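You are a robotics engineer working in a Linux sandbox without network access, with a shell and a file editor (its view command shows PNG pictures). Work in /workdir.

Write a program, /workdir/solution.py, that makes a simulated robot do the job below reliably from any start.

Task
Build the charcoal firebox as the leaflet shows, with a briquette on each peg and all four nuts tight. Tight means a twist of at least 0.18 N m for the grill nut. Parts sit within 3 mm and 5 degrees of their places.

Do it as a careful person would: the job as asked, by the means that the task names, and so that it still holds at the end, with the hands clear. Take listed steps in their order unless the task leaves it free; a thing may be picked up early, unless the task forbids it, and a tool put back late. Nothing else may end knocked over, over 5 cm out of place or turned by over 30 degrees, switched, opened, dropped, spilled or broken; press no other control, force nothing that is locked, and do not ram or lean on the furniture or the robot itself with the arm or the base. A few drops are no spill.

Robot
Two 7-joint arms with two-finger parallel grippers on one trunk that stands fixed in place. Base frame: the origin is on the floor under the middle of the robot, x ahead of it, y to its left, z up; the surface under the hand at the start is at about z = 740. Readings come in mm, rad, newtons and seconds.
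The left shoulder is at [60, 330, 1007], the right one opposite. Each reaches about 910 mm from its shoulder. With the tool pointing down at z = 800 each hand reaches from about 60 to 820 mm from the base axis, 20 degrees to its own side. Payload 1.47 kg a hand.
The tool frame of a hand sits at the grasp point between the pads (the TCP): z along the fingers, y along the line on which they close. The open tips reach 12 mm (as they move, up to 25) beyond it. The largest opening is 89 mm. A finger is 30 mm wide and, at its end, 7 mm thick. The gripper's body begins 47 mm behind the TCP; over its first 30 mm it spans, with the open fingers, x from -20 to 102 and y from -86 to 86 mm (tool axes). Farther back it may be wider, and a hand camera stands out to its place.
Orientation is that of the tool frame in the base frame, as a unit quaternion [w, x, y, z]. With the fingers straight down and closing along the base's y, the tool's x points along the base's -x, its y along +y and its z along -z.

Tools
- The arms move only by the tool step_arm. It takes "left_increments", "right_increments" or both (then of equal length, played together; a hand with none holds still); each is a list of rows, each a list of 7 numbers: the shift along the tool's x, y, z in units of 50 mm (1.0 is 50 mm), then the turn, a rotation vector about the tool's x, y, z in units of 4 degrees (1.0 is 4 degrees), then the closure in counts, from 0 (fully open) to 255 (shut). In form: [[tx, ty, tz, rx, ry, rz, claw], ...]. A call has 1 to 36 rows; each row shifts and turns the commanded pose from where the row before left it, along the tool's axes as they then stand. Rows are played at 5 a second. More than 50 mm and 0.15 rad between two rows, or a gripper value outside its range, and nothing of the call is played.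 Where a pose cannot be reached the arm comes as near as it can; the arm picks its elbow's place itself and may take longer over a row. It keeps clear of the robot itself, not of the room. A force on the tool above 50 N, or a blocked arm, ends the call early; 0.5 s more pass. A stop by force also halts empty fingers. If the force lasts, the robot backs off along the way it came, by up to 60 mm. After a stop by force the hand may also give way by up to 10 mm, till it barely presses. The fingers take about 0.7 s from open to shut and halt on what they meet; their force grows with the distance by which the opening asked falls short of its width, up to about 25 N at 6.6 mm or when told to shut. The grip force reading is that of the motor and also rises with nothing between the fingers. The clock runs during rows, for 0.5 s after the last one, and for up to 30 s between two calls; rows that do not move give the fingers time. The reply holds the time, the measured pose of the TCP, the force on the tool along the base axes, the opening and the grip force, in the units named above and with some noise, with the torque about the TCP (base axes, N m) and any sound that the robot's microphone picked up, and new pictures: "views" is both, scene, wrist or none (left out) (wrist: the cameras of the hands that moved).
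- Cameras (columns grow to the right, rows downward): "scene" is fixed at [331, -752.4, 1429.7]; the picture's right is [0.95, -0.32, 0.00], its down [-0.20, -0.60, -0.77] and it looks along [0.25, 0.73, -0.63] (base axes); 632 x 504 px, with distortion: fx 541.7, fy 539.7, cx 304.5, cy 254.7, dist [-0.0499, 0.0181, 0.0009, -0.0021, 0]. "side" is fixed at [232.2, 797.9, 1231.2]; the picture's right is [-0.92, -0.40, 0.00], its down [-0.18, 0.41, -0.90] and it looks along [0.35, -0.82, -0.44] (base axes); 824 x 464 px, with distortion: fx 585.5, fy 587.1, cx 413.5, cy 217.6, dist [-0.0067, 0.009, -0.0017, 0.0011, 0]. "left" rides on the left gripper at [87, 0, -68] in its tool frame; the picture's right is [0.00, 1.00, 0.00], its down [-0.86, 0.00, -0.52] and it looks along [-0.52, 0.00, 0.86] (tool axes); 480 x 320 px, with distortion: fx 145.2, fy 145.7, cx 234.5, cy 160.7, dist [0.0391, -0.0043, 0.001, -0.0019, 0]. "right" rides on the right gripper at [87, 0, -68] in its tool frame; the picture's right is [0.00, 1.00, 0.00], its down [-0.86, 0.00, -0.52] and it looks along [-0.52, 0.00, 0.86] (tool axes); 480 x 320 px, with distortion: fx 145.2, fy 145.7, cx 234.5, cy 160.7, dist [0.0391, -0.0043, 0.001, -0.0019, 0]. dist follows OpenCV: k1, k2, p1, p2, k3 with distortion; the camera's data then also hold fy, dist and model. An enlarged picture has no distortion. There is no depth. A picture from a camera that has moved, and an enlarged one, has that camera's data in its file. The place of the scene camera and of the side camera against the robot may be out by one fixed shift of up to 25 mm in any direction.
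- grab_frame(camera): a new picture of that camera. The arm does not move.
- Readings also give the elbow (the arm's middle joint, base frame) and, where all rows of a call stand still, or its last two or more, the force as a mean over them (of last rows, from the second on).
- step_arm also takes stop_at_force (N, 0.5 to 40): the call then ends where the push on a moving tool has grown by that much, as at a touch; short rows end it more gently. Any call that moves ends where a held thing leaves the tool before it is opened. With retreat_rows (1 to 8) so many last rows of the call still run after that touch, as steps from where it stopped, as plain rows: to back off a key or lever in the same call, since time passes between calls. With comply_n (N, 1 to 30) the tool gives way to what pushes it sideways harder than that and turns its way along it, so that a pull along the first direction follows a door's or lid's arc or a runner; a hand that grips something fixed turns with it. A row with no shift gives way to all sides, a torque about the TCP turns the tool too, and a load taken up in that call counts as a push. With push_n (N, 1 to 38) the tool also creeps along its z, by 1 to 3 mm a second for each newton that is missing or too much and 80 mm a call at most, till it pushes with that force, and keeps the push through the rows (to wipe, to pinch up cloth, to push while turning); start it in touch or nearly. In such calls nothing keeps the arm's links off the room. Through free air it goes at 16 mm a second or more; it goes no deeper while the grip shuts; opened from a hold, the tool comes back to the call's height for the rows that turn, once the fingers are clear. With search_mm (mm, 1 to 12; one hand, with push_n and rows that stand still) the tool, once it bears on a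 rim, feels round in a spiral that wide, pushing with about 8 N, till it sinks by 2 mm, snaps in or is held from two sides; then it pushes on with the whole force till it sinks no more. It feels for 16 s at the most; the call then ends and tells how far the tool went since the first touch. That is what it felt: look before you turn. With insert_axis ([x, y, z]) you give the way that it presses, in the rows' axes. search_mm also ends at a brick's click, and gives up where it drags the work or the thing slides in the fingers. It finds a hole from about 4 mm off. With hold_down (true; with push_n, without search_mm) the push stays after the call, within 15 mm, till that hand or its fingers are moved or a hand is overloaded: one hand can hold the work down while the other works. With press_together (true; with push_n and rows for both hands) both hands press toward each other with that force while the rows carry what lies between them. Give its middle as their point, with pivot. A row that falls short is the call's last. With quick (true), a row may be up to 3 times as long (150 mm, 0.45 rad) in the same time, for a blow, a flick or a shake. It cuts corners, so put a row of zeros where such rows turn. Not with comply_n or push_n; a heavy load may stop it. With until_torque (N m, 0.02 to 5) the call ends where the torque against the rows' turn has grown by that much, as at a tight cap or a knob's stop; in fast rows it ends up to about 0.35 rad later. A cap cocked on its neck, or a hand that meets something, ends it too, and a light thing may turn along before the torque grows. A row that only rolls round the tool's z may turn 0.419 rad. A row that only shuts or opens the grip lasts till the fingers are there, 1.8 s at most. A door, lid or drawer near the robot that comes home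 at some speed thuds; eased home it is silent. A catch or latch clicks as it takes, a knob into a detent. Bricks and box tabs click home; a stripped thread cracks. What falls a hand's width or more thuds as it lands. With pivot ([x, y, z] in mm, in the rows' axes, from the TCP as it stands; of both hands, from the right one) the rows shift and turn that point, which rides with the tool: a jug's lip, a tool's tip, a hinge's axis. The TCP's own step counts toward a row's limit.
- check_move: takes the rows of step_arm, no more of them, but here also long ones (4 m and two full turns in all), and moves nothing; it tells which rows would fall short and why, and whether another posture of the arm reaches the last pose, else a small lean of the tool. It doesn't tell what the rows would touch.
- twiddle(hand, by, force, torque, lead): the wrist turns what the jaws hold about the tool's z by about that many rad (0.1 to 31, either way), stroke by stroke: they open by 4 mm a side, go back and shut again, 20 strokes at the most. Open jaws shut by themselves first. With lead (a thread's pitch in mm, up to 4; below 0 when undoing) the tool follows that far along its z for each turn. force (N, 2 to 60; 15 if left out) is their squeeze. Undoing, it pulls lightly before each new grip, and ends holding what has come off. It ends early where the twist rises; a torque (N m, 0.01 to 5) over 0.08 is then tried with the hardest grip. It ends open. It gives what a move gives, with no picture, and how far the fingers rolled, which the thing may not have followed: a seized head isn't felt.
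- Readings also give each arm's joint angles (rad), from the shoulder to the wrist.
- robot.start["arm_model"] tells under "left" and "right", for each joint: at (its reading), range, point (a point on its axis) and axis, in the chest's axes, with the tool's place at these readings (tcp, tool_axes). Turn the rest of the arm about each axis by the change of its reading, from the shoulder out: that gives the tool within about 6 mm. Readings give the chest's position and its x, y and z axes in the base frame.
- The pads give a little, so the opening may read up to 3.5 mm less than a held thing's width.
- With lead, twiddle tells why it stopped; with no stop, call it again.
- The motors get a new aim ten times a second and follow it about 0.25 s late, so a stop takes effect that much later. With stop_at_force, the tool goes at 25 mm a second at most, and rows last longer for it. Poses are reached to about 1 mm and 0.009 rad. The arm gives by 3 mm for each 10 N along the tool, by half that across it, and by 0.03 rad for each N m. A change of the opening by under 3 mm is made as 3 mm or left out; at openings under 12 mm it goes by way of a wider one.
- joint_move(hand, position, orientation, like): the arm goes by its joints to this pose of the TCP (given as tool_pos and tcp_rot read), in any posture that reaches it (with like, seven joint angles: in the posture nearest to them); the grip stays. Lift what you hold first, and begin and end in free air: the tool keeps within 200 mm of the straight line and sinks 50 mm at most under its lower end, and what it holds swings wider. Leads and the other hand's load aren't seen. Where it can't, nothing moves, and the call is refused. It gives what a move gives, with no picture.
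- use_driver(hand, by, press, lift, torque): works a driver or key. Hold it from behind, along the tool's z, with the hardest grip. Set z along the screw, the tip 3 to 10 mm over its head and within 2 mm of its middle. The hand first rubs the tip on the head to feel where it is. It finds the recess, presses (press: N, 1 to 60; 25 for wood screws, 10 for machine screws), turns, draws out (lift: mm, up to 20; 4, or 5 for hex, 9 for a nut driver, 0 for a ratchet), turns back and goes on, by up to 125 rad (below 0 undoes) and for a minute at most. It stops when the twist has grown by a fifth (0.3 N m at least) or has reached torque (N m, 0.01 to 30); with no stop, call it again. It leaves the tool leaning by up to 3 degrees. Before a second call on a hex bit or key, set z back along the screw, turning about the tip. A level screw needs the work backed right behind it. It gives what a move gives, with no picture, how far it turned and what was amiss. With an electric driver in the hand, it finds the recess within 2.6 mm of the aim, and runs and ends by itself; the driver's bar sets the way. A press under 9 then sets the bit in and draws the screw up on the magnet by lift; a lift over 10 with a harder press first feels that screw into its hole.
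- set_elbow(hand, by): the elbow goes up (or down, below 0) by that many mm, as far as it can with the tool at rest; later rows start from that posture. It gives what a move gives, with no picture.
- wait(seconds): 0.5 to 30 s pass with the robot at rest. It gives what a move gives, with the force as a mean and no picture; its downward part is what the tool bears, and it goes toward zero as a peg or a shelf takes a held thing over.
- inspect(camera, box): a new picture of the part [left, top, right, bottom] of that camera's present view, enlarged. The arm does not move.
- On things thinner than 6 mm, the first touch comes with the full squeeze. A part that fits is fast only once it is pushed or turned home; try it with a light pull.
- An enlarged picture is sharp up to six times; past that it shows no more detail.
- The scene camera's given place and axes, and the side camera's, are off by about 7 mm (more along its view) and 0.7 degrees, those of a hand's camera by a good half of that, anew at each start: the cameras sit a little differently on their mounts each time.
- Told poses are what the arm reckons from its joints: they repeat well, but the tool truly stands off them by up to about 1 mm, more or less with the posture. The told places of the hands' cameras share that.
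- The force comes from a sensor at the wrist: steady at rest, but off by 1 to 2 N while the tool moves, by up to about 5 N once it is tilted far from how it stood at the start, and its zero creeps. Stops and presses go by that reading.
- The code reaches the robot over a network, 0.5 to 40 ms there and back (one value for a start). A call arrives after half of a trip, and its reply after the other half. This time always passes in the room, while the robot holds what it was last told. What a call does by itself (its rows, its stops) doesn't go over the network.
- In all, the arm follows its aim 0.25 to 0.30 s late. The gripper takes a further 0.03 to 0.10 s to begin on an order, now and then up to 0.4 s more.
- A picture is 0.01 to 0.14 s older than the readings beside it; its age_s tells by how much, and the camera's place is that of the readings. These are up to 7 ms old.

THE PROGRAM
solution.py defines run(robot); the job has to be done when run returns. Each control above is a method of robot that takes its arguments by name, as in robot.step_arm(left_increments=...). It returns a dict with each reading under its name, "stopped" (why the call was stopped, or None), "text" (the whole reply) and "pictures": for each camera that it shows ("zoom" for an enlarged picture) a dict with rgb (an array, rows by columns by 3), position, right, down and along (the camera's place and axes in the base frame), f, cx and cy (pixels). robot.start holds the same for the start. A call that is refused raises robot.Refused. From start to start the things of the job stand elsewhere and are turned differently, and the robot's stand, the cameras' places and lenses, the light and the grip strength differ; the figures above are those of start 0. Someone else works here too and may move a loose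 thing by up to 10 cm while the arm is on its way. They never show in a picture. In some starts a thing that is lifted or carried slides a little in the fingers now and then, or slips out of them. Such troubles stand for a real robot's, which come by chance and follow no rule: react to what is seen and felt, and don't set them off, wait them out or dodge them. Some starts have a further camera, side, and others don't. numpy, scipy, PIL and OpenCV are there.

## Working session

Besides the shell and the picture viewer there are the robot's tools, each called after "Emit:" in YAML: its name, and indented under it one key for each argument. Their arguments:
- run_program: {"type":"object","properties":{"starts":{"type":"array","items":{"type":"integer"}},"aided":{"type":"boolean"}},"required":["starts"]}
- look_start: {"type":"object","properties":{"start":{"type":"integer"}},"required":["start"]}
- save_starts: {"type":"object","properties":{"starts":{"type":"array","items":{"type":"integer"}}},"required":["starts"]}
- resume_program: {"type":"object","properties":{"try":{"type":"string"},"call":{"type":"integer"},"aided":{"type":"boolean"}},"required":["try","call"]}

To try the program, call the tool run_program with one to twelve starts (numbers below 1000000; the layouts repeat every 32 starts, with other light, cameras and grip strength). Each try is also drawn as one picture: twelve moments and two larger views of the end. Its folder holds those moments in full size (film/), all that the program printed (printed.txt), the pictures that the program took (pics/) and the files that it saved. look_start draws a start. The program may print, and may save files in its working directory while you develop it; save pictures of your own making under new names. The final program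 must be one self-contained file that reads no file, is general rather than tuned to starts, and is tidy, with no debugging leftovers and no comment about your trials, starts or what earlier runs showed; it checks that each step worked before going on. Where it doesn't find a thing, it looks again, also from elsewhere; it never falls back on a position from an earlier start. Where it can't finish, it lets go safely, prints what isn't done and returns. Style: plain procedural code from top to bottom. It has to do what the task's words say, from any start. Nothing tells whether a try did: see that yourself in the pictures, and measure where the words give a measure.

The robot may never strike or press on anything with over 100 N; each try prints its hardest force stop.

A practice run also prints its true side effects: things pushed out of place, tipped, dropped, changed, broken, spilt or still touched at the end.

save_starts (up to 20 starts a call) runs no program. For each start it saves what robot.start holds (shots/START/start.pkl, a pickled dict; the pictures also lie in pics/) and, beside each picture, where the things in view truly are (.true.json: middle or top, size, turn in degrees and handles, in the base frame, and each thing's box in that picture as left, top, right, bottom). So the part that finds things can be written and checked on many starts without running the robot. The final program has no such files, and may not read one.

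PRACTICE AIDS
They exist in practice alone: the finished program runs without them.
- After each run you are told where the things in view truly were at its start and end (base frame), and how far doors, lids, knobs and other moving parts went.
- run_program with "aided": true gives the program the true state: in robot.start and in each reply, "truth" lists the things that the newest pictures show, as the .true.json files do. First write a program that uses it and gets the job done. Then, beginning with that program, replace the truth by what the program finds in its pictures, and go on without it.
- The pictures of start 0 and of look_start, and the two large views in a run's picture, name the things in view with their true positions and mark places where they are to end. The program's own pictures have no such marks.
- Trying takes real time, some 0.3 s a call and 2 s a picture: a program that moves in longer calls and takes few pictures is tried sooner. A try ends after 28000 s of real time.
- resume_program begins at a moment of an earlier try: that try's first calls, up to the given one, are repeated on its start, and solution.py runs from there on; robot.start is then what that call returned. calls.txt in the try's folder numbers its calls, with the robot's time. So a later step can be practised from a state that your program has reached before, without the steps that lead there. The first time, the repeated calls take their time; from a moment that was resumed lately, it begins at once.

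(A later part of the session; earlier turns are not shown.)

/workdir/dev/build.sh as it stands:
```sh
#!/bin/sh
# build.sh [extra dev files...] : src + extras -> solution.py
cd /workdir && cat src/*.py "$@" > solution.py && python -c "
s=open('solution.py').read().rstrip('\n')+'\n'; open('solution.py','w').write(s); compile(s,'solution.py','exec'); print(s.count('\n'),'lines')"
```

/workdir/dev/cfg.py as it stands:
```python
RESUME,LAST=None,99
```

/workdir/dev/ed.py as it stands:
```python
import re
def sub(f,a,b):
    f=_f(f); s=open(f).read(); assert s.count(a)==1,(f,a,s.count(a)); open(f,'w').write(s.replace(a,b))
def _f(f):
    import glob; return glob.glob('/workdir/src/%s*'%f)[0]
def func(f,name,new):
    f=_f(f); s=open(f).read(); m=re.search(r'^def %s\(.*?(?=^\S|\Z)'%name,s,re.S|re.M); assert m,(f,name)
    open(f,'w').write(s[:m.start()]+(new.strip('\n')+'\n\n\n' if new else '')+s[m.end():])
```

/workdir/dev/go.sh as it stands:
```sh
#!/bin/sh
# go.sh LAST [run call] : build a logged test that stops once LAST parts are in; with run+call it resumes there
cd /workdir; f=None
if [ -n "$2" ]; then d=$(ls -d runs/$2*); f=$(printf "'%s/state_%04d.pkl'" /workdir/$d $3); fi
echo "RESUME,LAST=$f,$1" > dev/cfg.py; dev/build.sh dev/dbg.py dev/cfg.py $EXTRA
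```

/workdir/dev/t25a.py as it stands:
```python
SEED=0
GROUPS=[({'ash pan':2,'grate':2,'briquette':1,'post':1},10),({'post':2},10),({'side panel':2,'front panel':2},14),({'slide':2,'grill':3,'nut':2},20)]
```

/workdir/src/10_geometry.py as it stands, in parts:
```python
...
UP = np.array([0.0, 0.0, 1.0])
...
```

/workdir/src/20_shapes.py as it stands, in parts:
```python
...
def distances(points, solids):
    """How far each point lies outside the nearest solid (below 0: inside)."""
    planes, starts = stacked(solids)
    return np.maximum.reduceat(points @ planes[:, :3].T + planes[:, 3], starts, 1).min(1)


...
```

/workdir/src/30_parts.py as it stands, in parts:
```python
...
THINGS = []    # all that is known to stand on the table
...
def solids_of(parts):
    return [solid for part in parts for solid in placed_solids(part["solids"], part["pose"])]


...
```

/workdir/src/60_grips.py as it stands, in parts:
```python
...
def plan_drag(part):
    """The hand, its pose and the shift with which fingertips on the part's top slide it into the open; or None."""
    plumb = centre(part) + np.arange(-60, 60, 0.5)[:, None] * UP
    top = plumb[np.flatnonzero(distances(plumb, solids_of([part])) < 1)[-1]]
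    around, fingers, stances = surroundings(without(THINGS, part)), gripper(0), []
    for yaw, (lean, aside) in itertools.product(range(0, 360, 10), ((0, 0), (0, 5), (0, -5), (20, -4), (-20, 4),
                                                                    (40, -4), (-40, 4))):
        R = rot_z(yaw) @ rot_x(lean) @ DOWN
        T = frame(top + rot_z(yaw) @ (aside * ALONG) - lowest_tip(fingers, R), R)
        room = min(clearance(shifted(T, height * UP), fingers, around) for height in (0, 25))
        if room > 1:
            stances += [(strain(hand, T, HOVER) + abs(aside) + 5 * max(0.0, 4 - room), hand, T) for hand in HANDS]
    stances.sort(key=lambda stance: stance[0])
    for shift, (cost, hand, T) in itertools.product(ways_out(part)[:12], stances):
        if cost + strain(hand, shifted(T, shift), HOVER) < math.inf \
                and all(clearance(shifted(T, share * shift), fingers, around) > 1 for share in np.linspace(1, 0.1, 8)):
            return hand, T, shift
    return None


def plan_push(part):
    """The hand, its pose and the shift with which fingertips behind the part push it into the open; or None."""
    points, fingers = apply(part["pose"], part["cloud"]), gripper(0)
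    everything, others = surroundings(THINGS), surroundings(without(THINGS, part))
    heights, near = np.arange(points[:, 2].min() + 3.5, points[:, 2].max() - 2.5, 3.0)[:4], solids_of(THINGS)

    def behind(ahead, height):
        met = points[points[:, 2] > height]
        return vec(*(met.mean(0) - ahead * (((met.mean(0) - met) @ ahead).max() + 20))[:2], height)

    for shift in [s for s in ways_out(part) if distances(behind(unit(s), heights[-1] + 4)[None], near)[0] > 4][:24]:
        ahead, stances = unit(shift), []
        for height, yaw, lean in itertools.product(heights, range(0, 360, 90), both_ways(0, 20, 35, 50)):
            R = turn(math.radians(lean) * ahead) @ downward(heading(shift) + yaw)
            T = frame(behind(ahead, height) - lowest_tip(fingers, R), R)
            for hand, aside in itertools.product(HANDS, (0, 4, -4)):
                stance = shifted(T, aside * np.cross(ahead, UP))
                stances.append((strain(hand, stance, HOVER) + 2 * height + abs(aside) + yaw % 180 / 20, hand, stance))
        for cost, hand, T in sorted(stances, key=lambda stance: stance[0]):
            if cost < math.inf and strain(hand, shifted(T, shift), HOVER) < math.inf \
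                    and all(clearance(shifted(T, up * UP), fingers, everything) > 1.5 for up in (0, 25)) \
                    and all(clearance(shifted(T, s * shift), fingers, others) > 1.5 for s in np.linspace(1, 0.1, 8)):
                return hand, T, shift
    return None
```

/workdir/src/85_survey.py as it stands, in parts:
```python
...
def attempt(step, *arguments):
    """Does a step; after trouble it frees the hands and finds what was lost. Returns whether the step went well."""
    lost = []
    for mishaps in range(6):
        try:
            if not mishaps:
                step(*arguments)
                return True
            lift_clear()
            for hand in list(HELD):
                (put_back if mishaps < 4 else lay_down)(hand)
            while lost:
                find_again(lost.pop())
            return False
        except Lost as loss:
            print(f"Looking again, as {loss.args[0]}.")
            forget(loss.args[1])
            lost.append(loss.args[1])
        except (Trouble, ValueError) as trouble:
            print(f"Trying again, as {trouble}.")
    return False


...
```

```bash
cd /workdir && cat dev/t_mc.py; cat dev/lib.py | head -50; cat src/40_arms.py
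```

```text
from lib import *
import lib, multiprocessing as mp, sys
lib.say=lambda *a: None
lib.show=lambda *a: None
STATES=sorted(glob.glob('/workdir/runs/045_*/state_*.pkl'))
def state_for(run,name):
    n=[l.split()[0] for l in open(run+'/log.txt') if 'STATE advance '+name in l][0]
    return run+'/state_%04d.pkl'%int(n)
def one(k):
    rng=np.random.default_rng(k); name=sys.argv[1]; run=sorted(glob.glob('/workdir/runs/045_start*'))[k%12]
    case(state_for(run,name)); part=loose(name)[0]; forget(part)
    tilts={'nut':[0,180,90],'slide':[65,-90],'briquette':[0,90]}[name]; tilt=tilts[k//12%len(tilts)]
    for _ in range(500):
        R=rot_z(rng.uniform(0,360))@(rot_y(tilt) if name=='briquette' else rot_x(tilt))
        side=rot_z(90*rng.integers(4))@vec(rng.uniform(-85,85),-75-part['radius']*.6-rng.uniform(0,25),0)
        spot=apply(hearth()['pose'],side); part['pose']=resting(name,R,spot,TABLE)
        part['pose']=shifted(part['pose'],landing(part,np.zeros((1,3)),relief(TABLE))[0])
        if corners(part)[:,2].min()<749 and distances(apply(part['pose'],part['cloud']),solids_of(THINGS)).min()>-0.5: break
    THINGS.append(part); goals=options_at(part,hearth(),STEPS[len(built())][1],ENTRY[name]+APPROACH); t=time.time()
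    if plan_move(part,goals): return tilt,'direct',0
    if any_move(part): return tilt,'any',0
    d=plan_drag(part) if 'plan_drag' in globals() else None; t=time.time(); p=plan_push(part)
    return tilt,('drag' if d else '')+('push' if p else '') or 'NONE',round(time.time()-t,1),np.round(centre(part)),np.round(side),p and (p[0],fmt(p[1]@frame(R=DOWN)),np.round(p[2]))
if __name__=='__main__':
    with mp.Pool(2) as P: R=P.map(one,range(int(sys.argv[2])),2)
    import collections; print(sorted(collections.Counter(r[:2] for r in R).items()), max(r[2] for r in R))
    for r in R:
        if len(r)>3: print(r)
import sys,glob,pickle,json,time
sys.path.insert(0,'/workdir/dev')
from mos import mosaic
for _f in sorted(glob.glob("/workdir/src/*.py")): exec(compile(open(_f).read(),_f,'exec'))
np.set_printoptions(precision=2,suppress=True,linewidth=170)
def bright(rgb,g=0.6): return (255*(rgb[...,::-1]/255.)**g).astype(np.uint8)
def overlay(picture,parts,scale=1.0,label=None):
    im=cv2.resize(bright(picture['rgb']),None,fx=scale,fy=scale,interpolation=cv2.INTER_CUBIC)
    for part in parts:
        if not len(part['edges']): continue
        e=visible_edges(part,picture,blockers_of(part,picture,parts))
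        for u in project(picture,apply(part['pose'],e[:,:3])):
            cv2.circle(im,tuple(np.round(((u+.5)*scale-.5)*16).astype(int)),9,(0,255,0) if part['colour']=='red' else (0,0,255),-1,cv2.LINE_AA,4)
    if label: cv2.putText(im,label,(3,14),0,0.45,(0,255,255),1)
    return im
SHOWN=[]
def say(*a): print(*a)
def show(ims,cols=3,out='/workdir/pics/a.png',skip=()):
    if isinstance(ims,str):
        keep=list(THINGS); THINGS[:]=without(THINGS,*skip); SHOWN.extend(overlay(p,out,label=ims) for p in cols); THINGS[:]=keep
    else: cv2.imwrite(out,mosaic(ims,cols))
def fmt(T): return '%s tilt %.1f yaw %.1f'%(np.round(T[:3,3],1),angle_between(T[:3,2],UP),heading((turn(-swing(UP,T[:3,2]))@T[:3,:3])[:,0]))
LINK.update(left=vec(60,330,1007),right=vec(60,-330,1007))
NAMES={'cast iron hearth':'hearth','corner post':'post','draft slide':'slide','fire grate':'grate','hex briquette':'briquette'}
def surveys(): return sorted(glob.glob('/workdir/runs/009_*/survey.pkl')+glob.glob('/workdir/runs/010_*/survey.pkl'))
def load(f):
    D=pickle.load(open(f,'rb')); THINGS.clear()
    for h in HANDS: MOUNT[h]=frame()
    for p in D['survey']+D['cal']: developed(p)
    D['truth']=list({(t['name'],tuple(t['centre'])):dict(t,name=NAMES.get(t['name'],t['name'])) for t in D['truth']}.values())
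    D['start']=f.split('start')[-1].split('/')[0]
    return D
def truthcal(D):
    H=[t for t in D['truth'] if t['name']=='hearth'][0]
    h=thing('hearth',frame((*H['centre'][:2],740),rot_z(H['yaw'])))
    for p in D['cal']+D['survey']: p['shift']=np.zeros(3)
    fit([h],[doubt((30,30,.5),(.1,.1,10))],D['cal'],(16,12,8,6,4,2.5,1.5,1,1),mounts=True)
    return h,H
def ortho(pics,z=748,step=2.0,box=(230,1000,-620,760)):
    x,y=np.meshgrid(np.arange(box[1],box[0],-step),np.arange(box[3],box[2],-step),indexing='ij')
    P=np.stack([x,y,np.full_like(x,z)],-1); best=np.full(x.shape,1e9); out=np.zeros(x.shape+(3,),np.uint8)
    for p in pics:
        uv=project(p,P).astype(np.float32); d=np.linalg.norm(P[...,:2]-camera(p)[:2,3],axis=2); ok=inside(p,uv)&(d<best)
        out[ok]=cv2.remap(bright(p['rgb']),uv,None,cv2.INTER_LINEAR)[ok]; best[ok]=d[ok]
    return out
class _U(pickle.Unpickler):
    def persistent_load(self,i): return KINDS[i[0]][i[1]]
def keep(*a): pass
def case(f):
    D=_U(open(glob.glob(f if f[0] in './' else '/workdir/runs/'+f)[0],'rb')).load(); ON_TABLE[:]=D.get('ON_TABLE',True); THINGS[:]=D['THINGS']; HELD.clear(); HELD.update(D['HELD']); MOUNT.update(D['MOUNT']); READING.clear(); READING.update(D['READING']); WOOD.update(D['WOOD']); CLAW.update(D['CLAW']); LINK['lenses']=D['lenses']
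# ---------------------------------------------------------------- arms

HANDS = ("left", "right")
OTHER = {"left": "right", "right": "left"}
DOWN = np.diag([-1.0, 1.0, -1.0])
WRIST_BACK, WRIST_OFFSET, UPPER_ARM, FOREARM, ARM_LENGTH = 247.0, 76.0, 293.0, 351.0, 648.8
FULL_OPENING, EMPTY = 88.8, 0.9
OUT_OF_REACH = "out of reach"

PALM = joined(plate(vec([-39, -160], [39, -160], [25, -47], [-25, -47]), -52, 52, ""),
              prism(rect(-58, -30, -16, 16), -121, -81, ""), prism(polygon(50, 8), -300, -160, ""),
              plate(vec([30, -126], [42, -126], [113, -86], [100, -64], [72, -77]), -16, 16, ""))

LINK = {}      # the robot and its shoulders
READING = {}   # the newest readings
CLAW = {}      # the closure last asked of each hand
HELD = {}      # the part in each hand; its "grip" is its pose in the tool's frame


class Trouble(Exception):
    """A step did not go as it should."""


class Lost(Trouble):
    """A part is not where it was taken to be; raised with what happened and with the part."""


def command(name, **arguments):
    try:
        reply = getattr(LINK["robot"], name)(**arguments)
    except LINK["robot"].Refused as refusal:
        raise Trouble(f"a call was refused: {refusal}") from None
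    READING.update({key: value for key, value in reply.items() if key != "pictures"})
    for hand, part in HELD.items():
        part["pose"] = tool(hand) @ part["grip"]
    return reply


def tool(hand):
    w, x, y, z = READING[hand + "_tcp_rot"]
    return frame(READING[hand + "_tool_pos"], Rotation.from_quat([x, y, z, w]).as_matrix())


def opening(hand):
    return READING[hand + "_gripper_width"]


def joints(hand):
    return READING[hand + "_joint angles"]


def check_load(hand):
    if hand in HELD and opening(hand) < max(HELD[hand]["width"] - 7, EMPTY):
        command("wait", seconds=1.0)
        name = HELD[hand]["name"]
        if opening(hand) < EMPTY:
            raise Lost(f"the {name} slipped out of the fingers", HELD.pop(hand))
        HELD[hand]["width"] = opening(hand)
        raise Trouble(f"the {name} has turned in the fingers")


def downward(yaw):
    """The tool pointing down; at yaw 0 its camera is on the robot's side."""
    return rot_z(yaw) @ DOWN


def tip_reach(width):
    """How far the fingertips stand beyond the TCP at this opening."""
    return math.sqrt(55 ** 2 - (width / 2 - 9) ** 2) - 30


def gripper(width):
    """The hand at this opening as solids in the tool's frame, the four of the fingers first."""
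    half, tip = width / 2, tip_reach(width)
    knuckle = 50 + 0.8 * half
    pad = plate(vec([-16, tip - 38], [16, tip - 38], [16, tip - 2], [14, tip], [-14, tip], [-16, tip - 2]),
                half, half + 7, "")
    link = vec([half, tip - 38], [0.6 * half, -55], [0.6 * half, -82], [knuckle, -82],
               [knuckle, tip - 56 - 0.4 * half], [half + 16, tip - 39])
    return joined(twofold(pad, prism(rect(-9, 9, half + 1, half + 13), tip - 45, tip - 10, "")),
                  twofold(placed(plate(link, -15, 15, ""), frame(R=rot_z(90)))), PALM)[1]


def screen(width):
    """What of the hand may hide things in a picture, with a little to spare."""
    return [(planes - (0, 0, 0, 0.6), vertices) for planes, vertices in gripper(width)[:-1]]


def wrist(hand, T):
    return T[:3, 3] - WRIST_BACK * T[:3, 2] - LINK[hand]


def spare_reach(hand, T):
    """How much farther the arm could stretch at this pose."""
    w = wrist(hand, T)
    along = w @ T[:3, 2]
    return ARM_LENGTH - math.hypot(along, math.sqrt(max(w @ w - along ** 2, 0)) - WRIST_OFFSET)


def cramped(hand, T):
    """Whether the wrist would come too near to the foot of either arm."""
    return min(np.hypot(*(wrist(hand, T) + LINK[hand] - LINK[arm])[:2]) for arm in HANDS) < 195


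def within_reach(hand, T, spare=4.0):
    """The pose, drawn toward the shoulder as far as the arm needs."""
    for _ in range(4):
        short = spare - spare_reach(hand, T)
        if short > 0:
            T = shifted(T, -short * unit(wrist(hand, T) * [1, 1, 0]))
    return T


def lean_and_roll(hand, T):
    """The tool's lean from the vertical, and the last joint's angle counted from its stop."""
    lean = swing(-UP, T[:3, 2])
    yaw = heading((turn(-lean) @ T[:3, :3] @ DOWN)[:, 0])
    return lean, (yaw - heading(wrist(hand, T))) % 360


def wrist_bend(hand, T):
    """About how far the wrist is bent inward at this pose, with the elbow up; near 0 it tends to flip over."""
    x, y, z = wrist(hand, T)
    level, span = math.hypot(x, y), min(max(math.hypot(x, y, z), 100), 640)
    forearm = math.atan2(z, level) - math.acos((span ** 2 + FOREARM ** 2 - UPPER_ARM ** 2) / (2 * span * FOREARM))
    return 63 + math.degrees(forearm - math.atan2(x * T[0, 2] + y * T[1, 2], -level * T[2, 2]))


def can_reach(hand, T, spare=6.0):
    return spare_reach(hand, T) >= spare and 25 < lean_and_roll(hand, T)[1] < 335


def line(hand, A, B, step=45.0):
    """Poses along a straight line, turning the way that keeps the last joint off its stop."""
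    (lean_a, roll_a), (lean_b, roll_b) = lean_and_roll(hand, A), lean_and_roll(hand, B)
    if gap(tool(hand), A)[1] < 5:
        joint = 180 + math.degrees(joints(hand)[6]) * (1 if hand == "left" else -1)
        roll_a = joint + wrap(roll_a - joint)
    yaw_a, yaw_b = roll_a + heading(wrist(hand, A)), roll_b + heading(wrist(hand, B))
    if gap(A, B)[1] < 15:
        yaw_b = yaw_a + wrap(yaw_b - yaw_a)
    angle = math.hypot(yaw_b - yaw_a, math.degrees(np.linalg.norm(lean_b - lean_a)))
    count = max(1, math.ceil(gap(A, B)[0] / step), math.ceil(angle / 7.8))
    return [within_reach(hand, frame(A[:3, 3] + s * (B[:3, 3] - A[:3, 3]),
                                     turn(lean_a + s * (lean_b - lean_a))
                                     @ downward(yaw_a + s * (yaw_b - yaw_a))), 2.0)
            for s in np.arange(1, count + 1) / count]


def rows_along(start, poses, claw):
    rows = []
    for T in poses:
        distance, angle = gap(start, T)
        parts = max(1, math.ceil(distance / 49), math.ceil(angle / 8.5))
        shift, twist = (T[:3, 3] - start[:3, 3]) / parts, rotvec(start[:3, :3].T @ T[:3, :3]) / parts
        for k in range(parts):
            R = start[:3, :3] @ turn(k * twist)
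            rows.append([*map(float, R.T @ shift / 50), *map(float, np.degrees(twist) / 4), claw])
        start = T
    return rows


def still(hand, count=1):
    return [[0.0] * 6 + [CLAW[hand]] for _ in range(count)]


def play(paths, **options):
    """Takes one hand or both through lists of poses; returns why that was stopped, or None."""
    rows = {hand: rows_along(tool(hand), poses, CLAW[hand]) for hand, poses in paths.items()}
    length = max(len(r) for r in rows.values())
    rows = {hand: r + still(hand, length - len(r)) for hand, r in rows.items()}
    for first in range(0, length, 36):
        reply = command("step_arm", **{h + "_increments": r[first:first + 36] for h, r in rows.items()},
                        **options)
        for hand in HANDS:
            check_load(hand)
        if reply["stopped"] or OUT_OF_REACH in reply["text"]:
            return reply["stopped"] or OUT_OF_REACH
    return None
```

```bash
cd /workdir && python - <<'E'
import sys; sys.path.insert(0,'dev')
from ed import *
sub('60','''    top = plumb[np.flatnonzero(distances(plumb, solids_of([part])) < 1)[-1]]
''','''    top = plumb[np.argmin(np.maximum(distances(plumb, solids_of([part])), 1))]
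''')
sub('60','np.arange(-60, 60, 0.5)[:, None] * UP','np.arange(60, -60, -0.5)[:, None] * UP')
sub('60','''    heights, near = np.arange(points[:, 2].min() + 3.5, points[:, 2].max() - 2.5, 3.0)[:4], solids_of(THINGS)
''','''    heights = points[:, 2].min() + np.arange(3.5, np.clip(np.ptp(points[:, 2]) - 2.5, 4, 13), 3.0)
    near = solids_of(THINGS)
''')
sub('85','except (Trouble, ValueError) as trouble','except (Trouble, ValueError, IndexError) as trouble')
E
ls runs/045_start132 | head -3; timeout 550 python dev/t_mc.py briquette 24 2>&1 | tail -12 | cut -c1-200
```

```text
calls.txt
case_0013_calibrate.pkl
case_0013_find_table.pkl
[((0, 'direct'), 12), ((90, 'any'), 5), ((90, 'direct'), 4), ((90, 'dragpush'), 3)] 1.9
(90, 'dragpush', 1.1, array([438., -28., 756.]), array([ -19., -102.,    0.]), ('left', '[445.5 -75.5 780.1] tilt 20.0 yaw 20.0', array([-27.,  75.,   0.])))
(90, 'dragpush', 0.5, array([463., 198., 756.]), array([-97., -84.,   0.]), ('left', '[509.5 203.  767.8] tilt 0.0 yaw 180.0', array([-80.,   0.,   0.])))
(90, 'dragpush', 1.9, array([434.,   3., 756.]), array([  -5., -102.,    0.]), ('right', '[431.6  49.1 764.5] tilt 50.0 yaw -110.0', array([-27., -75.,   0.])))
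```

```bash
cd /workdir && EXTRA="dev/t25a.py dev/t25.py" dev/go.sh 99 && python -c "import ast;ast.parse(open('solution.py').read())" && tail -5 solution.py && df -h /workdir | tail -1
```

```text
2632 lines
    finally:
        builtins.print('drops',' '.join('%s:%d'%(STEPS[k][0][:5],n) for k,n in DROPPED.items()),'| built',len(built()),'of',LAST)
def print(*a):
    say('PRINT',*a)
    if sys.exc_info()[0] and not issubclass(sys.exc_info()[0],Trouble): say(traceback.format_exc())
/dev/vda        252G   34G   48G  42% /
```

Emit:
run_program:
  starts: [132,134,135,136,138,140,141,142]

```text
start 132: the program ran to its end; ended at 840 s after 557 calls; force stops 0; side effects: none; picture: runs/057_start132/film.png
truly, at the start (base frame, mm): cast iron hearth middle [594.0, -30.0, 755.0], turned -94.0 degrees; corner post middle [580.0, 105.0, 810.0], turned -90.0 degrees; corner post middle [642.0, 105.0, 810.0], turned -90.0 degrees; corner post middle [704.0, 105.0, 810.0], turned -90.0 degrees; corner post middle [766.0, 105.0, 810.0], turned -90.0 degrees; side panel middle [672.0, 255.0, 792.0], turned -90.0 degrees; side panel middle [720.0, 255.0, 792.0], turned -90.0 degrees; side panel middle [768.0, 255.0, 792.0], turned -90.0 degrees; front panel middle [621.0, 255.0, 792.0], turned -90.0 degrees; draft slide middle [545.0, 206.0, 752.0], turned 79.0 degrees; ash pan middle [483.0, -190.0, 756.0], turned -8.0 degrees; fire grate middle [525.0, -318.0, 766.0], turned -87.0 degrees; hex briquette middle [654.0, -345.0, 768.0], turned -27.0 degrees; hex briquette middle [606.0, -467.0, 756.0], turned 170.0 degrees; hex briquette middle [782.0, -474.0, 760.0], turned 0.0 degrees; hex briquette middle [737.0, -376.0, 768.0], turned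 -147.0 degrees
truly, at the end (base frame, mm): cast iron hearth middle [543.0, -29.0, 755.0], turned -95.0 degrees; corner post middle [598.0, -93.0, 812.0], turned -95.0 degrees; corner post middle [608.0, 26.0, 812.0], turned -95.0 degrees; corner post middle [478.0, -84.0, 812.0], turned -94.0 degrees; corner post middle [488.0, 36.0, 812.0], turned -93.0 degrees; side panel middle [672.0, 255.0, 792.0], turned -90.0 degrees; side panel middle [720.0, 255.0, 792.0], turned -90.0 degrees; side panel middle [768.0, 255.0, 792.0], turned -90.0 degrees; front panel middle [621.0, 255.0, 792.0], turned -90.0 degrees; draft slide middle [545.0, 206.0, 752.0], turned 79.0 degrees; ash pan middle [542.0, -29.0, 774.0], turned -5.0 degrees; fire grate middle [542.0, -29.0, 793.0], turned -5.0 degrees; hex briquette middle [570.0, -5.0, 806.0], turned -153.0 degrees; hex briquette middle [565.0, -55.0, 806.0], turned -33.0 degrees; hex briquette middle [520.0, -2.0, 806.0], turned -34.0 degrees; hex briquette middle [516.0, -53.0, 806.0], turned -154.0 degrees
drops ash p:2 grate:1 briqu:1 briqu:1 briqu:1 briqu:1 post:1 post:1 post:1 post:1 | built 10 of 10

start 134: the program ran to its end; ended at 3056 s after 1611 calls; force stops 0; side effects: fb side1 was dropped, not set down; fb side0 was dropped, not set down; picture: runs/057_start134/film.png
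truly, at the start (base frame, mm): cast iron hearth middle [581.0, 64.0, 755.0], turned -80.0 degrees; corner post middle [580.0, 205.0, 810.0], turned -90.0 degrees; corner post middle [642.0, 205.0, 810.0], turned -90.0 degrees; corner post middle [704.0, 205.0, 810.0], turned -90.0 degrees; corner post middle [766.0, 205.0, 810.0], turned -90.0 degrees; side panel middle [671.0, 355.0, 792.0], turned -90.0 degrees; side panel middle [719.0, 355.0, 792.0], turned -90.0 degrees; side panel middle [767.0, 355.0, 792.0], turned -90.0 degrees; front panel middle [621.0, 355.0, 792.0], turned -90.0 degrees; draft slide middle [485.0, 482.0, 744.0], turned -104.0 degrees; ash pan middle [499.0, -89.0, 756.0], turned 93.0 degrees; fire grate middle [537.0, -226.0, 766.0], turned -90.0 degrees; hex briquette middle [493.0, -376.0, 760.0], turned 78.0 degrees; hex briquette middle [555.0, -317.0, 768.0], turned 36.0 degrees; hex briquette middle [668.0, -363.0, 764.0], turned 0.0 degrees; hex briquette middle [682.0, -254.0, 768.0], turned -114.0 degrees
truly, at the end (base frame, mm): cast iron hearth middle [538.0, 61.0, 755.0], turned -79.0 degrees; corner post middle [608.0, 14.0, 812.0], turned -79.0 degrees; corner post middle [586.0, 131.0, 812.0], turned -79.0 degrees; corner post middle [490.0, -8.0, 812.0], turned -169.0 degrees; corner post middle [468.0, 109.0, 812.0], turned -79.0 degrees; side panel middle [597.0, 73.0, 810.0], turned 101.0 degrees; side panel middle [360.0, -76.0, 741.0], turned -163.0 degrees; side panel middle [550.0, 3.0, 810.0], turned -170.0 degrees; front panel middle [626.0, 356.0, 792.0], turned -90.0 degrees; draft slide middle [485.0, 483.0, 744.0], turned -102.0 degrees; ash pan middle [538.0, 61.0, 774.0], turned 101.0 degrees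; fire grate middle [539.0, 62.0, 793.0], turned -80.0 degrees; hex briquette middle [568.0, 42.0, 806.0], turned 100.0 degrees; hex briquette middle [559.0, 91.0, 806.0], turned 100.0 degrees; hex briquette middle [520.0, 33.0, 806.0], turned 133.0 degrees; hex briquette middle [511.0, 82.0, 806.0], turned -138.0 degrees
drops side :2 side :2 | built 12 of 14

start 135: the program ran to its end; ended at 3782 s after 1860 calls; force stops 0; side effects: none; picture: runs/057_start135/film.png
truly, at the start (base frame, mm): cast iron hearth middle [683.0, -27.0, 755.0], turned -167.0 degrees; corner post middle [630.0, 105.0, 810.0], turned -90.0 degrees; corner post middle [692.0, 105.0, 810.0], turned -90.0 degrees; corner post middle [754.0, 105.0, 810.0], turned -90.0 degrees; corner post middle [816.0, 105.0, 810.0], turned -90.0 degrees; side panel middle [722.0, 255.0, 792.0], turned -90.0 degrees; side panel middle [770.0, 255.0, 792.0], turned -90.0 degrees; side panel middle [818.0, 255.0, 792.0], turned -90.0 degrees; front panel middle [671.0, 255.0, 792.0], turned -90.0 degrees; draft slide middle [613.0, 286.0, 757.0], turned -98.0 degrees; ash pan middle [587.0, -205.0, 756.0], turned -90.0 degrees; fire grate middle [544.0, -320.0, 763.0], turned 179.0 degrees; hex briquette middle [582.0, -435.0, 768.0], turned 2.0 degrees; hex briquette middle [766.0, -364.0, 768.0], turned 30.0 degrees; hex briquette middle [754.0, -433.0, 768.0], turned 147.0 degrees; hex briquette middle [822.0, -467.0, 763.0], turned -138.0 degrees
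truly, at the end (base frame, mm): cast iron hearth middle [547.0, -50.0, 755.0], turned -166.0 degrees; corner post middle [620.0, -94.0, 812.0], turned -166.0 degrees; corner post middle [591.0, 23.0, 812.0], turned -76.0 degrees; corner post middle [502.0, -123.0, 812.0], turned -166.0 degrees; corner post middle [475.0, -5.0, 812.0], turned -166.0 degrees; side panel middle [605.0, -35.0, 810.0], turned -76.0 degrees; side panel middle [562.0, -108.0, 810.0], turned 14.0 degrees; side panel middle [533.0, 9.0, 810.0], turned 14.0 degrees; front panel middle [486.0, -64.0, 810.0], turned -77.0 degrees; draft slide middle [478.0, -66.0, 797.0], turned -77.0 degrees; ash pan middle [547.0, -49.0, 774.0], turned -76.0 degrees; fire grate middle [547.0, -49.0, 793.0], turned -166.0 degrees; hex briquette middle [577.0, -67.0, 806.0], turned 44.0 degrees; hex briquette middle [528.0, -80.0, 806.0], turned 44.0 degrees; hex briquette middle [564.0, -18.0, 806.0], turned -137.0 degrees; hex briquette middle [517.0, -31.0, 806.0], turned -137.0 degrees
drops ash p:1 slide:2 grill:1 nut:2 nut:2 nut:2 | built 19 of 20

start 136: the program ran to its end; ended at 1138 s after 729 calls; force stops 0; side effects: none; picture: runs/057_start136/film.png
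truly, at the start (base frame, mm): cast iron hearth middle [591.0, 126.0, 755.0], turned -92.0 degrees; corner post middle [588.0, 251.0, 810.0], turned -90.0 degrees; corner post middle [650.0, 251.0, 810.0], turned -90.0 degrees; corner post middle [712.0, 251.0, 810.0], turned -90.0 degrees; corner post middle [774.0, 251.0, 810.0], turned -90.0 degrees; side panel middle [682.0, 401.0, 792.0], turned -90.0 degrees; side panel middle [730.0, 401.0, 792.0], turned -90.0 degrees; side panel middle [778.0, 401.0, 792.0], turned -90.0 degrees; front panel middle [629.0, 401.0, 792.0], turned -90.0 degrees; draft slide middle [396.0, 422.0, 744.0], turned -96.0 degrees; ash pan middle [547.0, -50.0, 756.0], turned 115.0 degrees; fire grate middle [512.0, -185.0, 763.0], turned 85.0 degrees; hex briquette middle [693.0, -268.0, 768.0], turned 148.0 degrees; hex briquette middle [651.0, -201.0, 768.0], turned -72.0 degrees; hex briquette middle [493.0, -327.0, 760.0], turned -124.0 degrees; hex briquette middle [798.0, -203.0, 765.0], turned -123.0 degrees
truly, at the end (base frame, mm): cast iron hearth middle [561.0, 127.0, 755.0], turned -92.0 degrees; corner post middle [623.0, 186.0, 812.0], turned -2.0 degrees; corner post middle [619.0, 65.0, 812.0], turned -91.0 degrees; corner post middle [499.0, 70.0, 812.0], turned 178.0 degrees; corner post middle [503.0, 189.0, 812.0], turned -92.0 degrees; side panel middle [682.0, 401.0, 792.0], turned -90.0 degrees; side panel middle [730.0, 401.0, 792.0], turned -90.0 degrees; side panel middle [778.0, 401.0, 792.0], turned -90.0 degrees; front panel middle [629.0, 401.0, 792.0], turned -90.0 degrees; draft slide middle [396.0, 422.0, 744.0], turned -96.0 degrees; ash pan middle [562.0, 127.0, 774.0], turned 88.0 degrees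; fire grate middle [562.0, 127.0, 793.0], turned 88.0 degrees; hex briquette middle [536.0, 104.0, 806.0], turned 87.0 degrees; hex briquette middle [587.0, 152.0, 806.0], turned -33.0 degrees; hex briquette middle [588.0, 102.0, 806.0], turned -92.0 degrees; hex briquette middle [537.0, 153.0, 806.0], turned -91.0 degrees
drops ash p:2 grate:2 briqu:1 briqu:1 briqu:1 briqu:1 post:1 post:1 post:1 post:1 | built 10 of 10

start 138: the program ran to its end; ended at 1636 s after 767 calls; force stops 0; side effects: none; picture: runs/057_start138/film.png
truly, at the start (base frame, mm): cast iron hearth middle [606.0, 11.0, 755.0], turned -108.0 degrees; corner post middle [580.0, 155.0, 810.0], turned -90.0 degrees; corner post middle [642.0, 155.0, 810.0], turned -90.0 degrees; corner post middle [704.0, 155.0, 810.0], turned -90.0 degrees; corner post middle [766.0, 155.0, 810.0], turned -90.0 degrees; side panel middle [672.0, 305.0, 792.0], turned -90.0 degrees; side panel middle [720.0, 305.0, 792.0], turned -90.0 degrees; side panel middle [767.0, 305.0, 792.0], turned -90.0 degrees; front panel middle [621.0, 305.0, 792.0], turned -90.0 degrees; draft slide middle [586.0, 422.0, 747.0], turned -87.0 degrees; ash pan middle [537.0, -155.0, 756.0], turned -90.0 degrees; fire grate middle [537.0, -276.0, 766.0], turned -90.0 degrees; hex briquette middle [563.0, -366.0, 768.0], turned -8.0 degrees; hex briquette middle [634.0, -335.0, 768.0], turned -165.0 degrees; hex briquette middle [563.0, -428.0, 760.0], turned 115.0 degrees; hex briquette middle [807.0, -284.0, 764.0], turned -20.0 degrees
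truly, at the end (base frame, mm): cast iron hearth middle [537.0, 25.0, 755.0], turned -109.0 degrees; corner post middle [574.0, -56.0, 813.0], turned -109.0 degrees; corner post middle [615.0, 68.0, 813.0], turned -109.0 degrees; corner post middle [462.0, -13.0, 812.0], turned -109.0 degrees; corner post middle [500.0, 100.0, 812.0], turned -108.0 degrees; side panel middle [600.0, 10.0, 870.0], turned 69.0 degrees; side panel middle [720.0, 305.0, 792.0], turned -90.0 degrees; side panel middle [768.0, 305.0, 792.0], turned -90.0 degrees; front panel middle [621.0, 305.0, 792.0], turned -90.0 degrees; draft slide middle [586.0, 422.0, 747.0], turned -87.0 degrees; ash pan middle [537.0, 25.0, 774.0], turned -108.0 degrees; fire grate middle [538.0, 26.0, 793.0], turned -108.0 degrees; hex briquette middle [570.0, 41.0, 806.0], turned 11.0 degrees; hex briquette middle [505.0, 9.0, 806.0], turned -171.0 degrees; hex briquette middle [555.0, -6.0, 806.0], turned -169.0 degrees; hex briquette middle [522.0, 57.0, 806.0], turned -171.0 degrees
drops side :2 | built 10 of 14

start 140: the program ran to its end; ended at 964 s after 664 calls; force stops 0; side effects: none; picture: runs/057_start140/film.png
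truly, at the start (base frame, mm): cast iron hearth middle [574.0, 61.0, 755.0], turned -99.0 degrees; corner post middle [598.0, 194.0, 810.0], turned -90.0 degrees; corner post middle [660.0, 194.0, 810.0], turned -90.0 degrees; corner post middle [722.0, 195.0, 810.0], turned -90.0 degrees; corner post middle [784.0, 195.0, 810.0], turned -90.0 degrees; side panel middle [689.0, 344.0, 792.0], turned -90.0 degrees; side panel middle [737.0, 345.0, 792.0], turned -90.0 degrees; side panel middle [785.0, 345.0, 792.0], turned -90.0 degrees; front panel middle [639.0, 344.0, 792.0], turned -90.0 degrees; draft slide middle [518.0, 317.0, 752.0], turned -74.0 degrees; ash pan middle [526.0, -102.0, 756.0], turned -88.0 degrees; fire grate middle [481.0, -231.0, 763.0], turned 73.0 degrees; hex briquette middle [448.0, -332.0, 756.0], turned -90.0 degrees; hex briquette middle [657.0, -367.0, 760.0], turned -75.0 degrees; hex briquette middle [618.0, -278.0, 768.0], turned 103.0 degrees; hex briquette middle [770.0, -259.0, 768.0], turned -179.0 degrees
truly, at the end (base frame, mm): cast iron hearth middle [532.0, 65.0, 755.0], turned -99.0 degrees; corner post middle [582.0, -3.0, 812.0], turned -99.0 degrees; corner post middle [601.0, 115.0, 812.0], turned -99.0 degrees; corner post middle [464.0, 16.0, 812.0], turned -100.0 degrees; corner post middle [483.0, 135.0, 812.0], turned -99.0 degrees; side panel middle [689.0, 344.0, 792.0], turned -90.0 degrees; side panel middle [737.0, 345.0, 792.0], turned -90.0 degrees; side panel middle [785.0, 345.0, 792.0], turned -90.0 degrees; front panel middle [639.0, 344.0, 792.0], turned -90.0 degrees; draft slide middle [518.0, 317.0, 752.0], turned -74.0 degrees; ash pan middle [533.0, 65.0, 774.0], turned -99.0 degrees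; fire grate middle [532.0, 65.0, 793.0], turned 81.0 degrees; hex briquette middle [553.0, 37.0, 806.0], turned 21.0 degrees; hex briquette middle [504.0, 43.0, 806.0], turned -98.0 degrees; hex briquette middle [561.0, 85.0, 806.0], turned 141.0 degrees; hex briquette middle [512.0, 93.0, 806.0], turned 142.0 degrees
drops ash p:2 grate:2 briqu:1 briqu:1 briqu:1 briqu:1 post:1 post:1 post:1 post:1 | built 10 of 10

start 141: the program ran to its end; ended at 806 s after 545 calls; force stops 0; side effects: none; picture: runs/057_start141/film.png
truly, at the start (base frame, mm): cast iron hearth middle [675.0, 123.0, 755.0], turned -172.0 degrees; corner post middle [580.0, 255.0, 810.0], turned -90.0 degrees; corner post middle [642.0, 255.0, 810.0], turned -90.0 degrees; corner post middle [704.0, 255.0, 810.0], turned -90.0 degrees; corner post middle [766.0, 255.0, 810.0], turned -90.0 degrees; side panel middle [672.0, 405.0, 792.0], turned -90.0 degrees; side panel middle [720.0, 405.0, 792.0], turned -90.0 degrees; side panel middle [768.0, 405.0, 792.0], turned -90.0 degrees; front panel middle [621.0, 405.0, 792.0], turned -90.0 degrees; draft slide middle [561.0, 381.0, 757.0], turned -64.0 degrees; ash pan middle [504.0, -36.0, 756.0], turned 54.0 degrees; fire grate middle [485.0, -180.0, 763.0], turned 22.0 degrees; hex briquette middle [781.0, -324.0, 760.0], turned -86.0 degrees; hex briquette middle [504.0, -301.0, 765.0], turned -104.0 degrees; hex briquette middle [589.0, -302.0, 764.0], turned 26.0 degrees; hex briquette middle [730.0, -270.0, 768.0], turned 178.0 degrees
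truly, at the end (base frame, mm): cast iron hearth middle [534.0, 114.0, 755.0], turned -170.0 degrees; corner post middle [604.0, 65.0, 812.0], turned -79.0 degrees; corner post middle [583.0, 183.0, 812.0], turned -80.0 degrees; corner post middle [486.0, 44.0, 812.0], turned -80.0 degrees; corner post middle [465.0, 162.0, 812.0], turned -170.0 degrees; side panel middle [672.0, 405.0, 792.0], turned -90.0 degrees; side panel middle [720.0, 405.0, 792.0], turned -90.0 degrees; side panel middle [768.0, 405.0, 792.0], turned -90.0 degrees; front panel middle [621.0, 405.0, 792.0], turned -90.0 degrees; draft slide middle [561.0, 381.0, 757.0], turned -64.0 degrees; ash pan middle [534.0, 113.0, 774.0], turned 100.0 degrees; fire grate middle [534.0, 114.0, 793.0], turned 10.0 degrees; hex briquette middle [506.0, 135.0, 806.0], turned -140.0 degrees; hex briquette middle [564.0, 94.0, 806.0], turned -80.0 degrees; hex briquette middle [555.0, 143.0, 806.0], turned 101.0 degrees; hex briquette middle [514.0, 86.0, 806.0], turned 160.0 degrees
drops post:1 post:2 post:1 post:2 | built 10 of 10

start 142: the program ran to its end; ended at 1788 s after 861 calls; force stops 0; side effects: none; picture: runs/057_start142/film.png
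truly, at the start (base frame, mm): cast iron hearth middle [662.0, -35.0, 755.0], turned -100.0 degrees; corner post middle [630.0, 105.0, 810.0], turned -90.0 degrees; corner post middle [692.0, 105.0, 810.0], turned -90.0 degrees; corner post middle [754.0, 105.0, 810.0], turned -90.0 degrees; corner post middle [816.0, 105.0, 810.0], turned -90.0 degrees; side panel middle [722.0, 255.0, 792.0], turned -90.0 degrees; side panel middle [770.0, 255.0, 792.0], turned -90.0 degrees; side panel middle [818.0, 255.0, 792.0], turned -90.0 degrees; front panel middle [671.0, 255.0, 792.0], turned -90.0 degrees; draft slide middle [618.0, 255.0, 773.0], turned -90.0 degrees; ash pan middle [538.0, -202.0, 756.0], turned 163.0 degrees; fire grate middle [538.0, -348.0, 763.0], turned 15.0 degrees; hex briquette middle [547.0, -479.0, 756.0], turned -2.0 degrees; hex briquette middle [781.0, -478.0, 760.0], turned 159.0 degrees; hex briquette middle [670.0, -478.0, 760.0], turned 42.0 degrees; hex briquette middle [737.0, -355.0, 768.0], turned -107.0 degrees
truly, at the end (base frame, mm): cast iron hearth middle [537.0, -25.0, 755.0], turned -103.0 degrees; corner post middle [582.0, -97.0, 812.0], turned -103.0 degrees; corner post middle [609.0, 19.0, 812.0], turned -103.0 degrees; corner post middle [465.0, -70.0, 812.0], turned -103.0 degrees; corner post middle [491.0, 47.0, 812.0], turned 167.0 degrees; side panel middle [596.0, -39.0, 810.0], turned -104.0 degrees; side panel middle [550.0, 56.0, 788.0], turned -108.0 degrees; side panel middle [523.0, -83.0, 810.0], turned -13.0 degrees; front panel middle [674.0, 253.0, 792.0], turned -90.0 degrees; draft slide middle [617.0, 254.0, 773.0], turned -90.0 degrees; ash pan middle [537.0, -26.0, 774.0], turned 166.0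 degrees; fire grate middle [537.0, -26.0, 793.0], turned 76.0 degrees; hex briquette middle [557.0, -56.0, 806.0], turned 16.0 degrees; hex briquette middle [517.0, 3.0, 806.0], turned -104.0 degrees; hex briquette middle [567.0, -9.0, 806.0], turned 77.0 degrees; hex briquette middle [508.0, -44.0, 806.0], turned -104.0 degrees
drops side :2 side :2 | built 11 of 14
```

```bash
cd /workdir; ls runs/057_start135 | wc -l; grep -n "PRINT\|DROP\|STEP" runs/057_start135/log.txt | cut -d: -f2- | cut -c1-150 | head -100
```

```text
519
  30   53.3 STEP 0 ash pan
  38   95.5 PRINT Looking again, as the nut is not under the hand.
  61  123.7 DROP 0 nut 2/5 [367.  15. 796.]
  61  123.7 PRINT Looking again, as it was dropped.
 164  275.3 STEP 1 grate
 208  340.7 STEP 2 briquette
 238  383.6 STEP 3 briquette
 272  429.8 STEP 4 briquette
 305  475.3 STEP 5 briquette
 341  523.5 STEP 6 post
 375  571.7 STEP 7 post
 408  616.4 STEP 8 post
 439  661.1 STEP 9 post
 468  706.2 STEP 10 side panel
 504  760.9 STEP 11 side panel
 539  817.0 STEP 12 side panel
 571  866.4 STEP 13 front panel
 604  919.4 STEP 14 slide
 621  961.6 DROP 14 slide 0/1 [610. 285. 806.]
 621  961.6 PRINT Looking again, as it was dropped.
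 644 1031.4 PRINT Looking again, as the slide is not where it was.
 705 1147.1 DROP 14 slide 0/1 [633. 253. 822.]
 705 1147.1 PRINT Looking again, as it was dropped.
 816 1319.7 STEP 15 grill
 835 1354.6 DROP 15 grill 12/12 [546. -48. 916.]
 835 1354.6 PRINT Looking again, as it was dropped.
 845 1366.5 STEP 16 nut
 865 1397.6 DROP 16 nut 11/12 [619. -95. 919.]
 865 1397.6 PRINT Looking again, as it was dropped.
 889 1441.9 DROP 16 nut 19/19 [620. -94. 921.]
 889 1441.9 PRINT Looking again, as it was dropped.
 928 1511.1 STEP 17 nut
 947 1543.3 DROP 17 nut 9/12 [589.  63. 913.]
 947 1543.3 PRINT Looking again, as it was dropped.
 971 1587.1 DROP 17 nut 0/1 [593.  85. 804.]
 971 1587.1 PRINT Looking again, as it was dropped.
1006 1647.4 STEP 18 nut
1035 1799.1 PRINT Looking again, as the nut is not where it was.
1068 1875.4 PRINT Trying again, as the fingers missed the nut.
1097 1984.2 PRINT Looking again, as the nut is not where it was.
1109 2017.7 PRINT Trying again, as no hand gets at the nut.
1138 2111.5 PRINT Looking again, as the nut is not where it was.
1164 2157.2 DROP 18 nut 8/8 [ 504. -123.  918.]
1164 2157.2 PRINT Looking again, as it was dropped.
1207 2239.9 DROP 18 nut 0/1 [ 502. -123.  923.]
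1207 2239.9 PRINT Looking again, as it was dropped.
1218 2264.2 STEP 19 nut
1328 2520.7 PRINT Looking again, as the nut is not where it was.
1430 2772.3 PRINT Looking again, as the nut is not where it was.
1509 2955.6 PRINT Looking again, as the nut is not where it was.
1532 3018.8 PRINT Looking again, as the nut is not where it was.
1570 3100.9 PRINT Looking again, as the nut is not where it was.
1860 3782.0 PRINT Not done: nut.
```

```bash
cd /workdir && for s in 134 138 142; do echo == $s; grep "PRINT\|DROP\|STEP 1[0-9]\|STOPPED" runs/057_start$s/log.txt | cut -c1-130 | head -48; done
```

```text
== 134
 413  612.6 STEP 10 side panel
 431  644.2 DROP 10 side panel 27/27 [598.  73. 942.]
 431  644.2 PRINT Looking again, as it was dropped.
 465  743.8 DROP 10 side panel 12/27 [664. 227. 956.]
 465  743.8 PRINT Looking again, as it was dropped.
 639 1011.1 PRINT Trying again, as the side panel would not go in.
 776 1190.5 PRINT Trying again, as the side panel would not go in.
 838 1291.7 PRINT Trying again, as the side panel would not go in.
 984 1481.3 PRINT Trying again, as the side panel would not go in.
 994 1504.5 PRINT Looking again, as the side panel is not where it was.
1008 1555.1 PRINT Looking again, as the side panel is not under the hand.
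1137 1753.6 PRINT Looking again, as the side panel is not where it was.
1158 1814.2 PRINT Trying again, as the fingers missed the side panel.
1163 1824.5 PRINT Looking again, as the side panel is not where it was.
1185 1909.3 PRINT Looking again, as the side panel is not where it was.
1207 1950.2 STEP 11 side panel
1226 1988.8 DROP 11 side panel 9/16 [613. 133. 955.]
1226 1988.8 PRINT Looking again, as it was dropped.
1268 2080.3 DROP 11 side panel 5/10 [507.   3. 973.]
1268 2080.3 PRINT Looking again, as it was dropped.
1278 2100.2 PRINT Trying again, as no hand gets at the side panel.
1285 2118.6 PRINT Looking again, as the side panel is not where it was.
1295 2162.7 PRINT Looking again, as the side panel is not where it was.
1318 2233.3 PRINT Looking again, as the side panel is not where it was.
1328 2278.4 PRINT Looking again, as the side panel is not where it was.
1338 2320.7 PRINT Looking again, as the side panel is not where it was.
1348 2362.9 PRINT Looking again, as the side panel is not where it was.
1359 2407.4 PRINT Looking again, as the side panel is not where it was.
1393 2517.5 PRINT Looking again, as the side panel is not where it was.
1403 2560.2 PRINT Looking again, as the side panel is not where it was.
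1426 2643.3 PRINT Looking again, as the side panel is not where it was.
1436 2686.0 PRINT Looking again, as the side panel is not where it was.
1485 2810.3 STEP 12 side panel
1491 2822.3 PRINT Trying again, as no hand gets at the side panel.
1498 2838.5 PRINT Trying again, as no hand gets at the side panel.
1505 2854.8 PRINT Trying again, as no hand gets at the side panel.
1512 2867.6 PRINT Trying again, as no hand gets at the side panel.
1519 2880.6 PRINT Trying again, as no hand gets at the side panel.
1538 2921.5 PRINT Trying again, as no hand gets at the side panel.
1543 2929.5 PRINT Trying again, as no hand gets at the side panel.
1548 2936.6 PRINT Trying again, as no hand gets at the side panel.
1553 2944.1 PRINT Trying again, as no hand gets at the side panel.
1557 2950.2 PRINT Trying again, as no hand gets at the side panel.
1574 2986.6 PRINT Trying again, as no hand gets at the side panel.
1579 2995.5 PRINT Trying again, as no hand gets at the side panel.
1584 3002.9 PRINT Trying again, as no hand gets at the side panel.
1590 3012.1 PRINT Trying again, as no hand gets at the side panel.
1595 3019.6 PRINT Trying again, as no hand gets at the side panel.
== 138
 239  385.7 STOPPED step_arm stopped in row 5 (right hand): the held thing left the tool; the commanded pose is now the measured o
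 240  387.2 PRINT Looking again, as the briquette slipped out of the fingers.
 425  648.3 STEP 10 side panel
 442  676.0 DROP 10 side panel 9/12 [596.   6. 957.]
 442  676.0 PRINT Looking again, as it was dropped.
 516  825.8 DROP 10 side panel 10/12 [595.   5. 940.]
 516  825.8 PRINT Looking again, as it was dropped.
 541  905.2 PRINT Looking again, as the side panel is not where it was.
 564  980.0 PRINT Looking again, as the side panel is not where it was.
 587 1050.5 PRINT Looking again, as the side panel is not where it was.
 610 1119.1 PRINT Looking again, as the side panel is not where it was.
 620 1160.0 PRINT Looking again, as the side panel is not where it was.
 644 1227.2 PRINT Looking again, as the side panel is not where it was.
 654 1269.4 PRINT Looking again, as the side panel is not where it was.
 691 1368.6 PRINT Looking again, as the side panel is not where it was.
 701 1410.0 PRINT Looking again, as the side panel is not where it was.
 726 1482.6 PRINT Looking again, as the side panel is not where it was.
 736 1526.6 PRINT Looking again, as the side panel is not where it was.
 746 1570.6 PRINT Looking again, as the side panel is not where it was.
 767 1635.7 PRINT Not done: side panel, side panel, side panel, front panel, slide, grill, nut, nut, nut, nut.
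== 142
 256  430.9 STOPPED step_arm stopped in row 2 (right hand): the held thing left the tool; the commanded pose is now the measured o
 257  432.5 PRINT Looking again, as the briquette slipped out of the fingers.
 402  626.2 STOPPED step_arm stopped in row 2 (left hand): the held thing left the tool; the commanded pose is now the measured on
 403  627.8 PRINT Looking again, as the post slipped out of the fingers.
 441  672.9 STEP 10 side panel
 457  696.7 DROP 10 side panel 0/1 [722. 255. 842.]
 457  696.7 PRINT Looking again, as it was dropped.
 479  726.1 DROP 10 side panel 0/1 [724. 253. 842.]
 479  726.1 PRINT Looking again, as it was dropped.
 518  787.0 STEP 11 side panel
 536  819.0 DROP 11 side panel 10/15 [567. -15. 956.]
 536  819.0 PRINT Looking again, as it was dropped.
 561  904.4 PRINT Looking again, as the side panel is not where it was.
 572  948.1 PRINT Looking again, as the side panel is not where it was.
 584  992.5 PRINT Looking again, as the side panel is not where it was.
 609 1078.2 PRINT Looking again, as the side panel is not where it was.
 646 1189.8 PRINT Looking again, as the side panel is not where it was.
 670 1275.2 PRINT Looking again, as the side panel is not where it was.
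 705 1379.0 DROP 11 side panel 16/16 [523. -83. 940.]
 705 1379.0 PRINT Looking again, as it was dropped.
 719 1425.4 PRINT Looking again, as the side panel is not where it was.
 745 1493.9 PRINT Trying again, as the fingers missed the side panel.
 772 1555.8 PRINT Trying again, as the fingers missed the side panel.
 779 1568.7 PRINT Looking again, as the side panel is not where it was.
 801 1624.9 PRINT Trying again, as the fingers missed the side panel.
 816 1647.7 PRINT Trying again, as the fingers missed the side panel.
 825 1668.7 PRINT Looking again, as the side panel is not where it was.
 861 1788.2 PRINT Not done: side panel, side panel, front panel, slide, grill, nut, nut, nut, nut.
```

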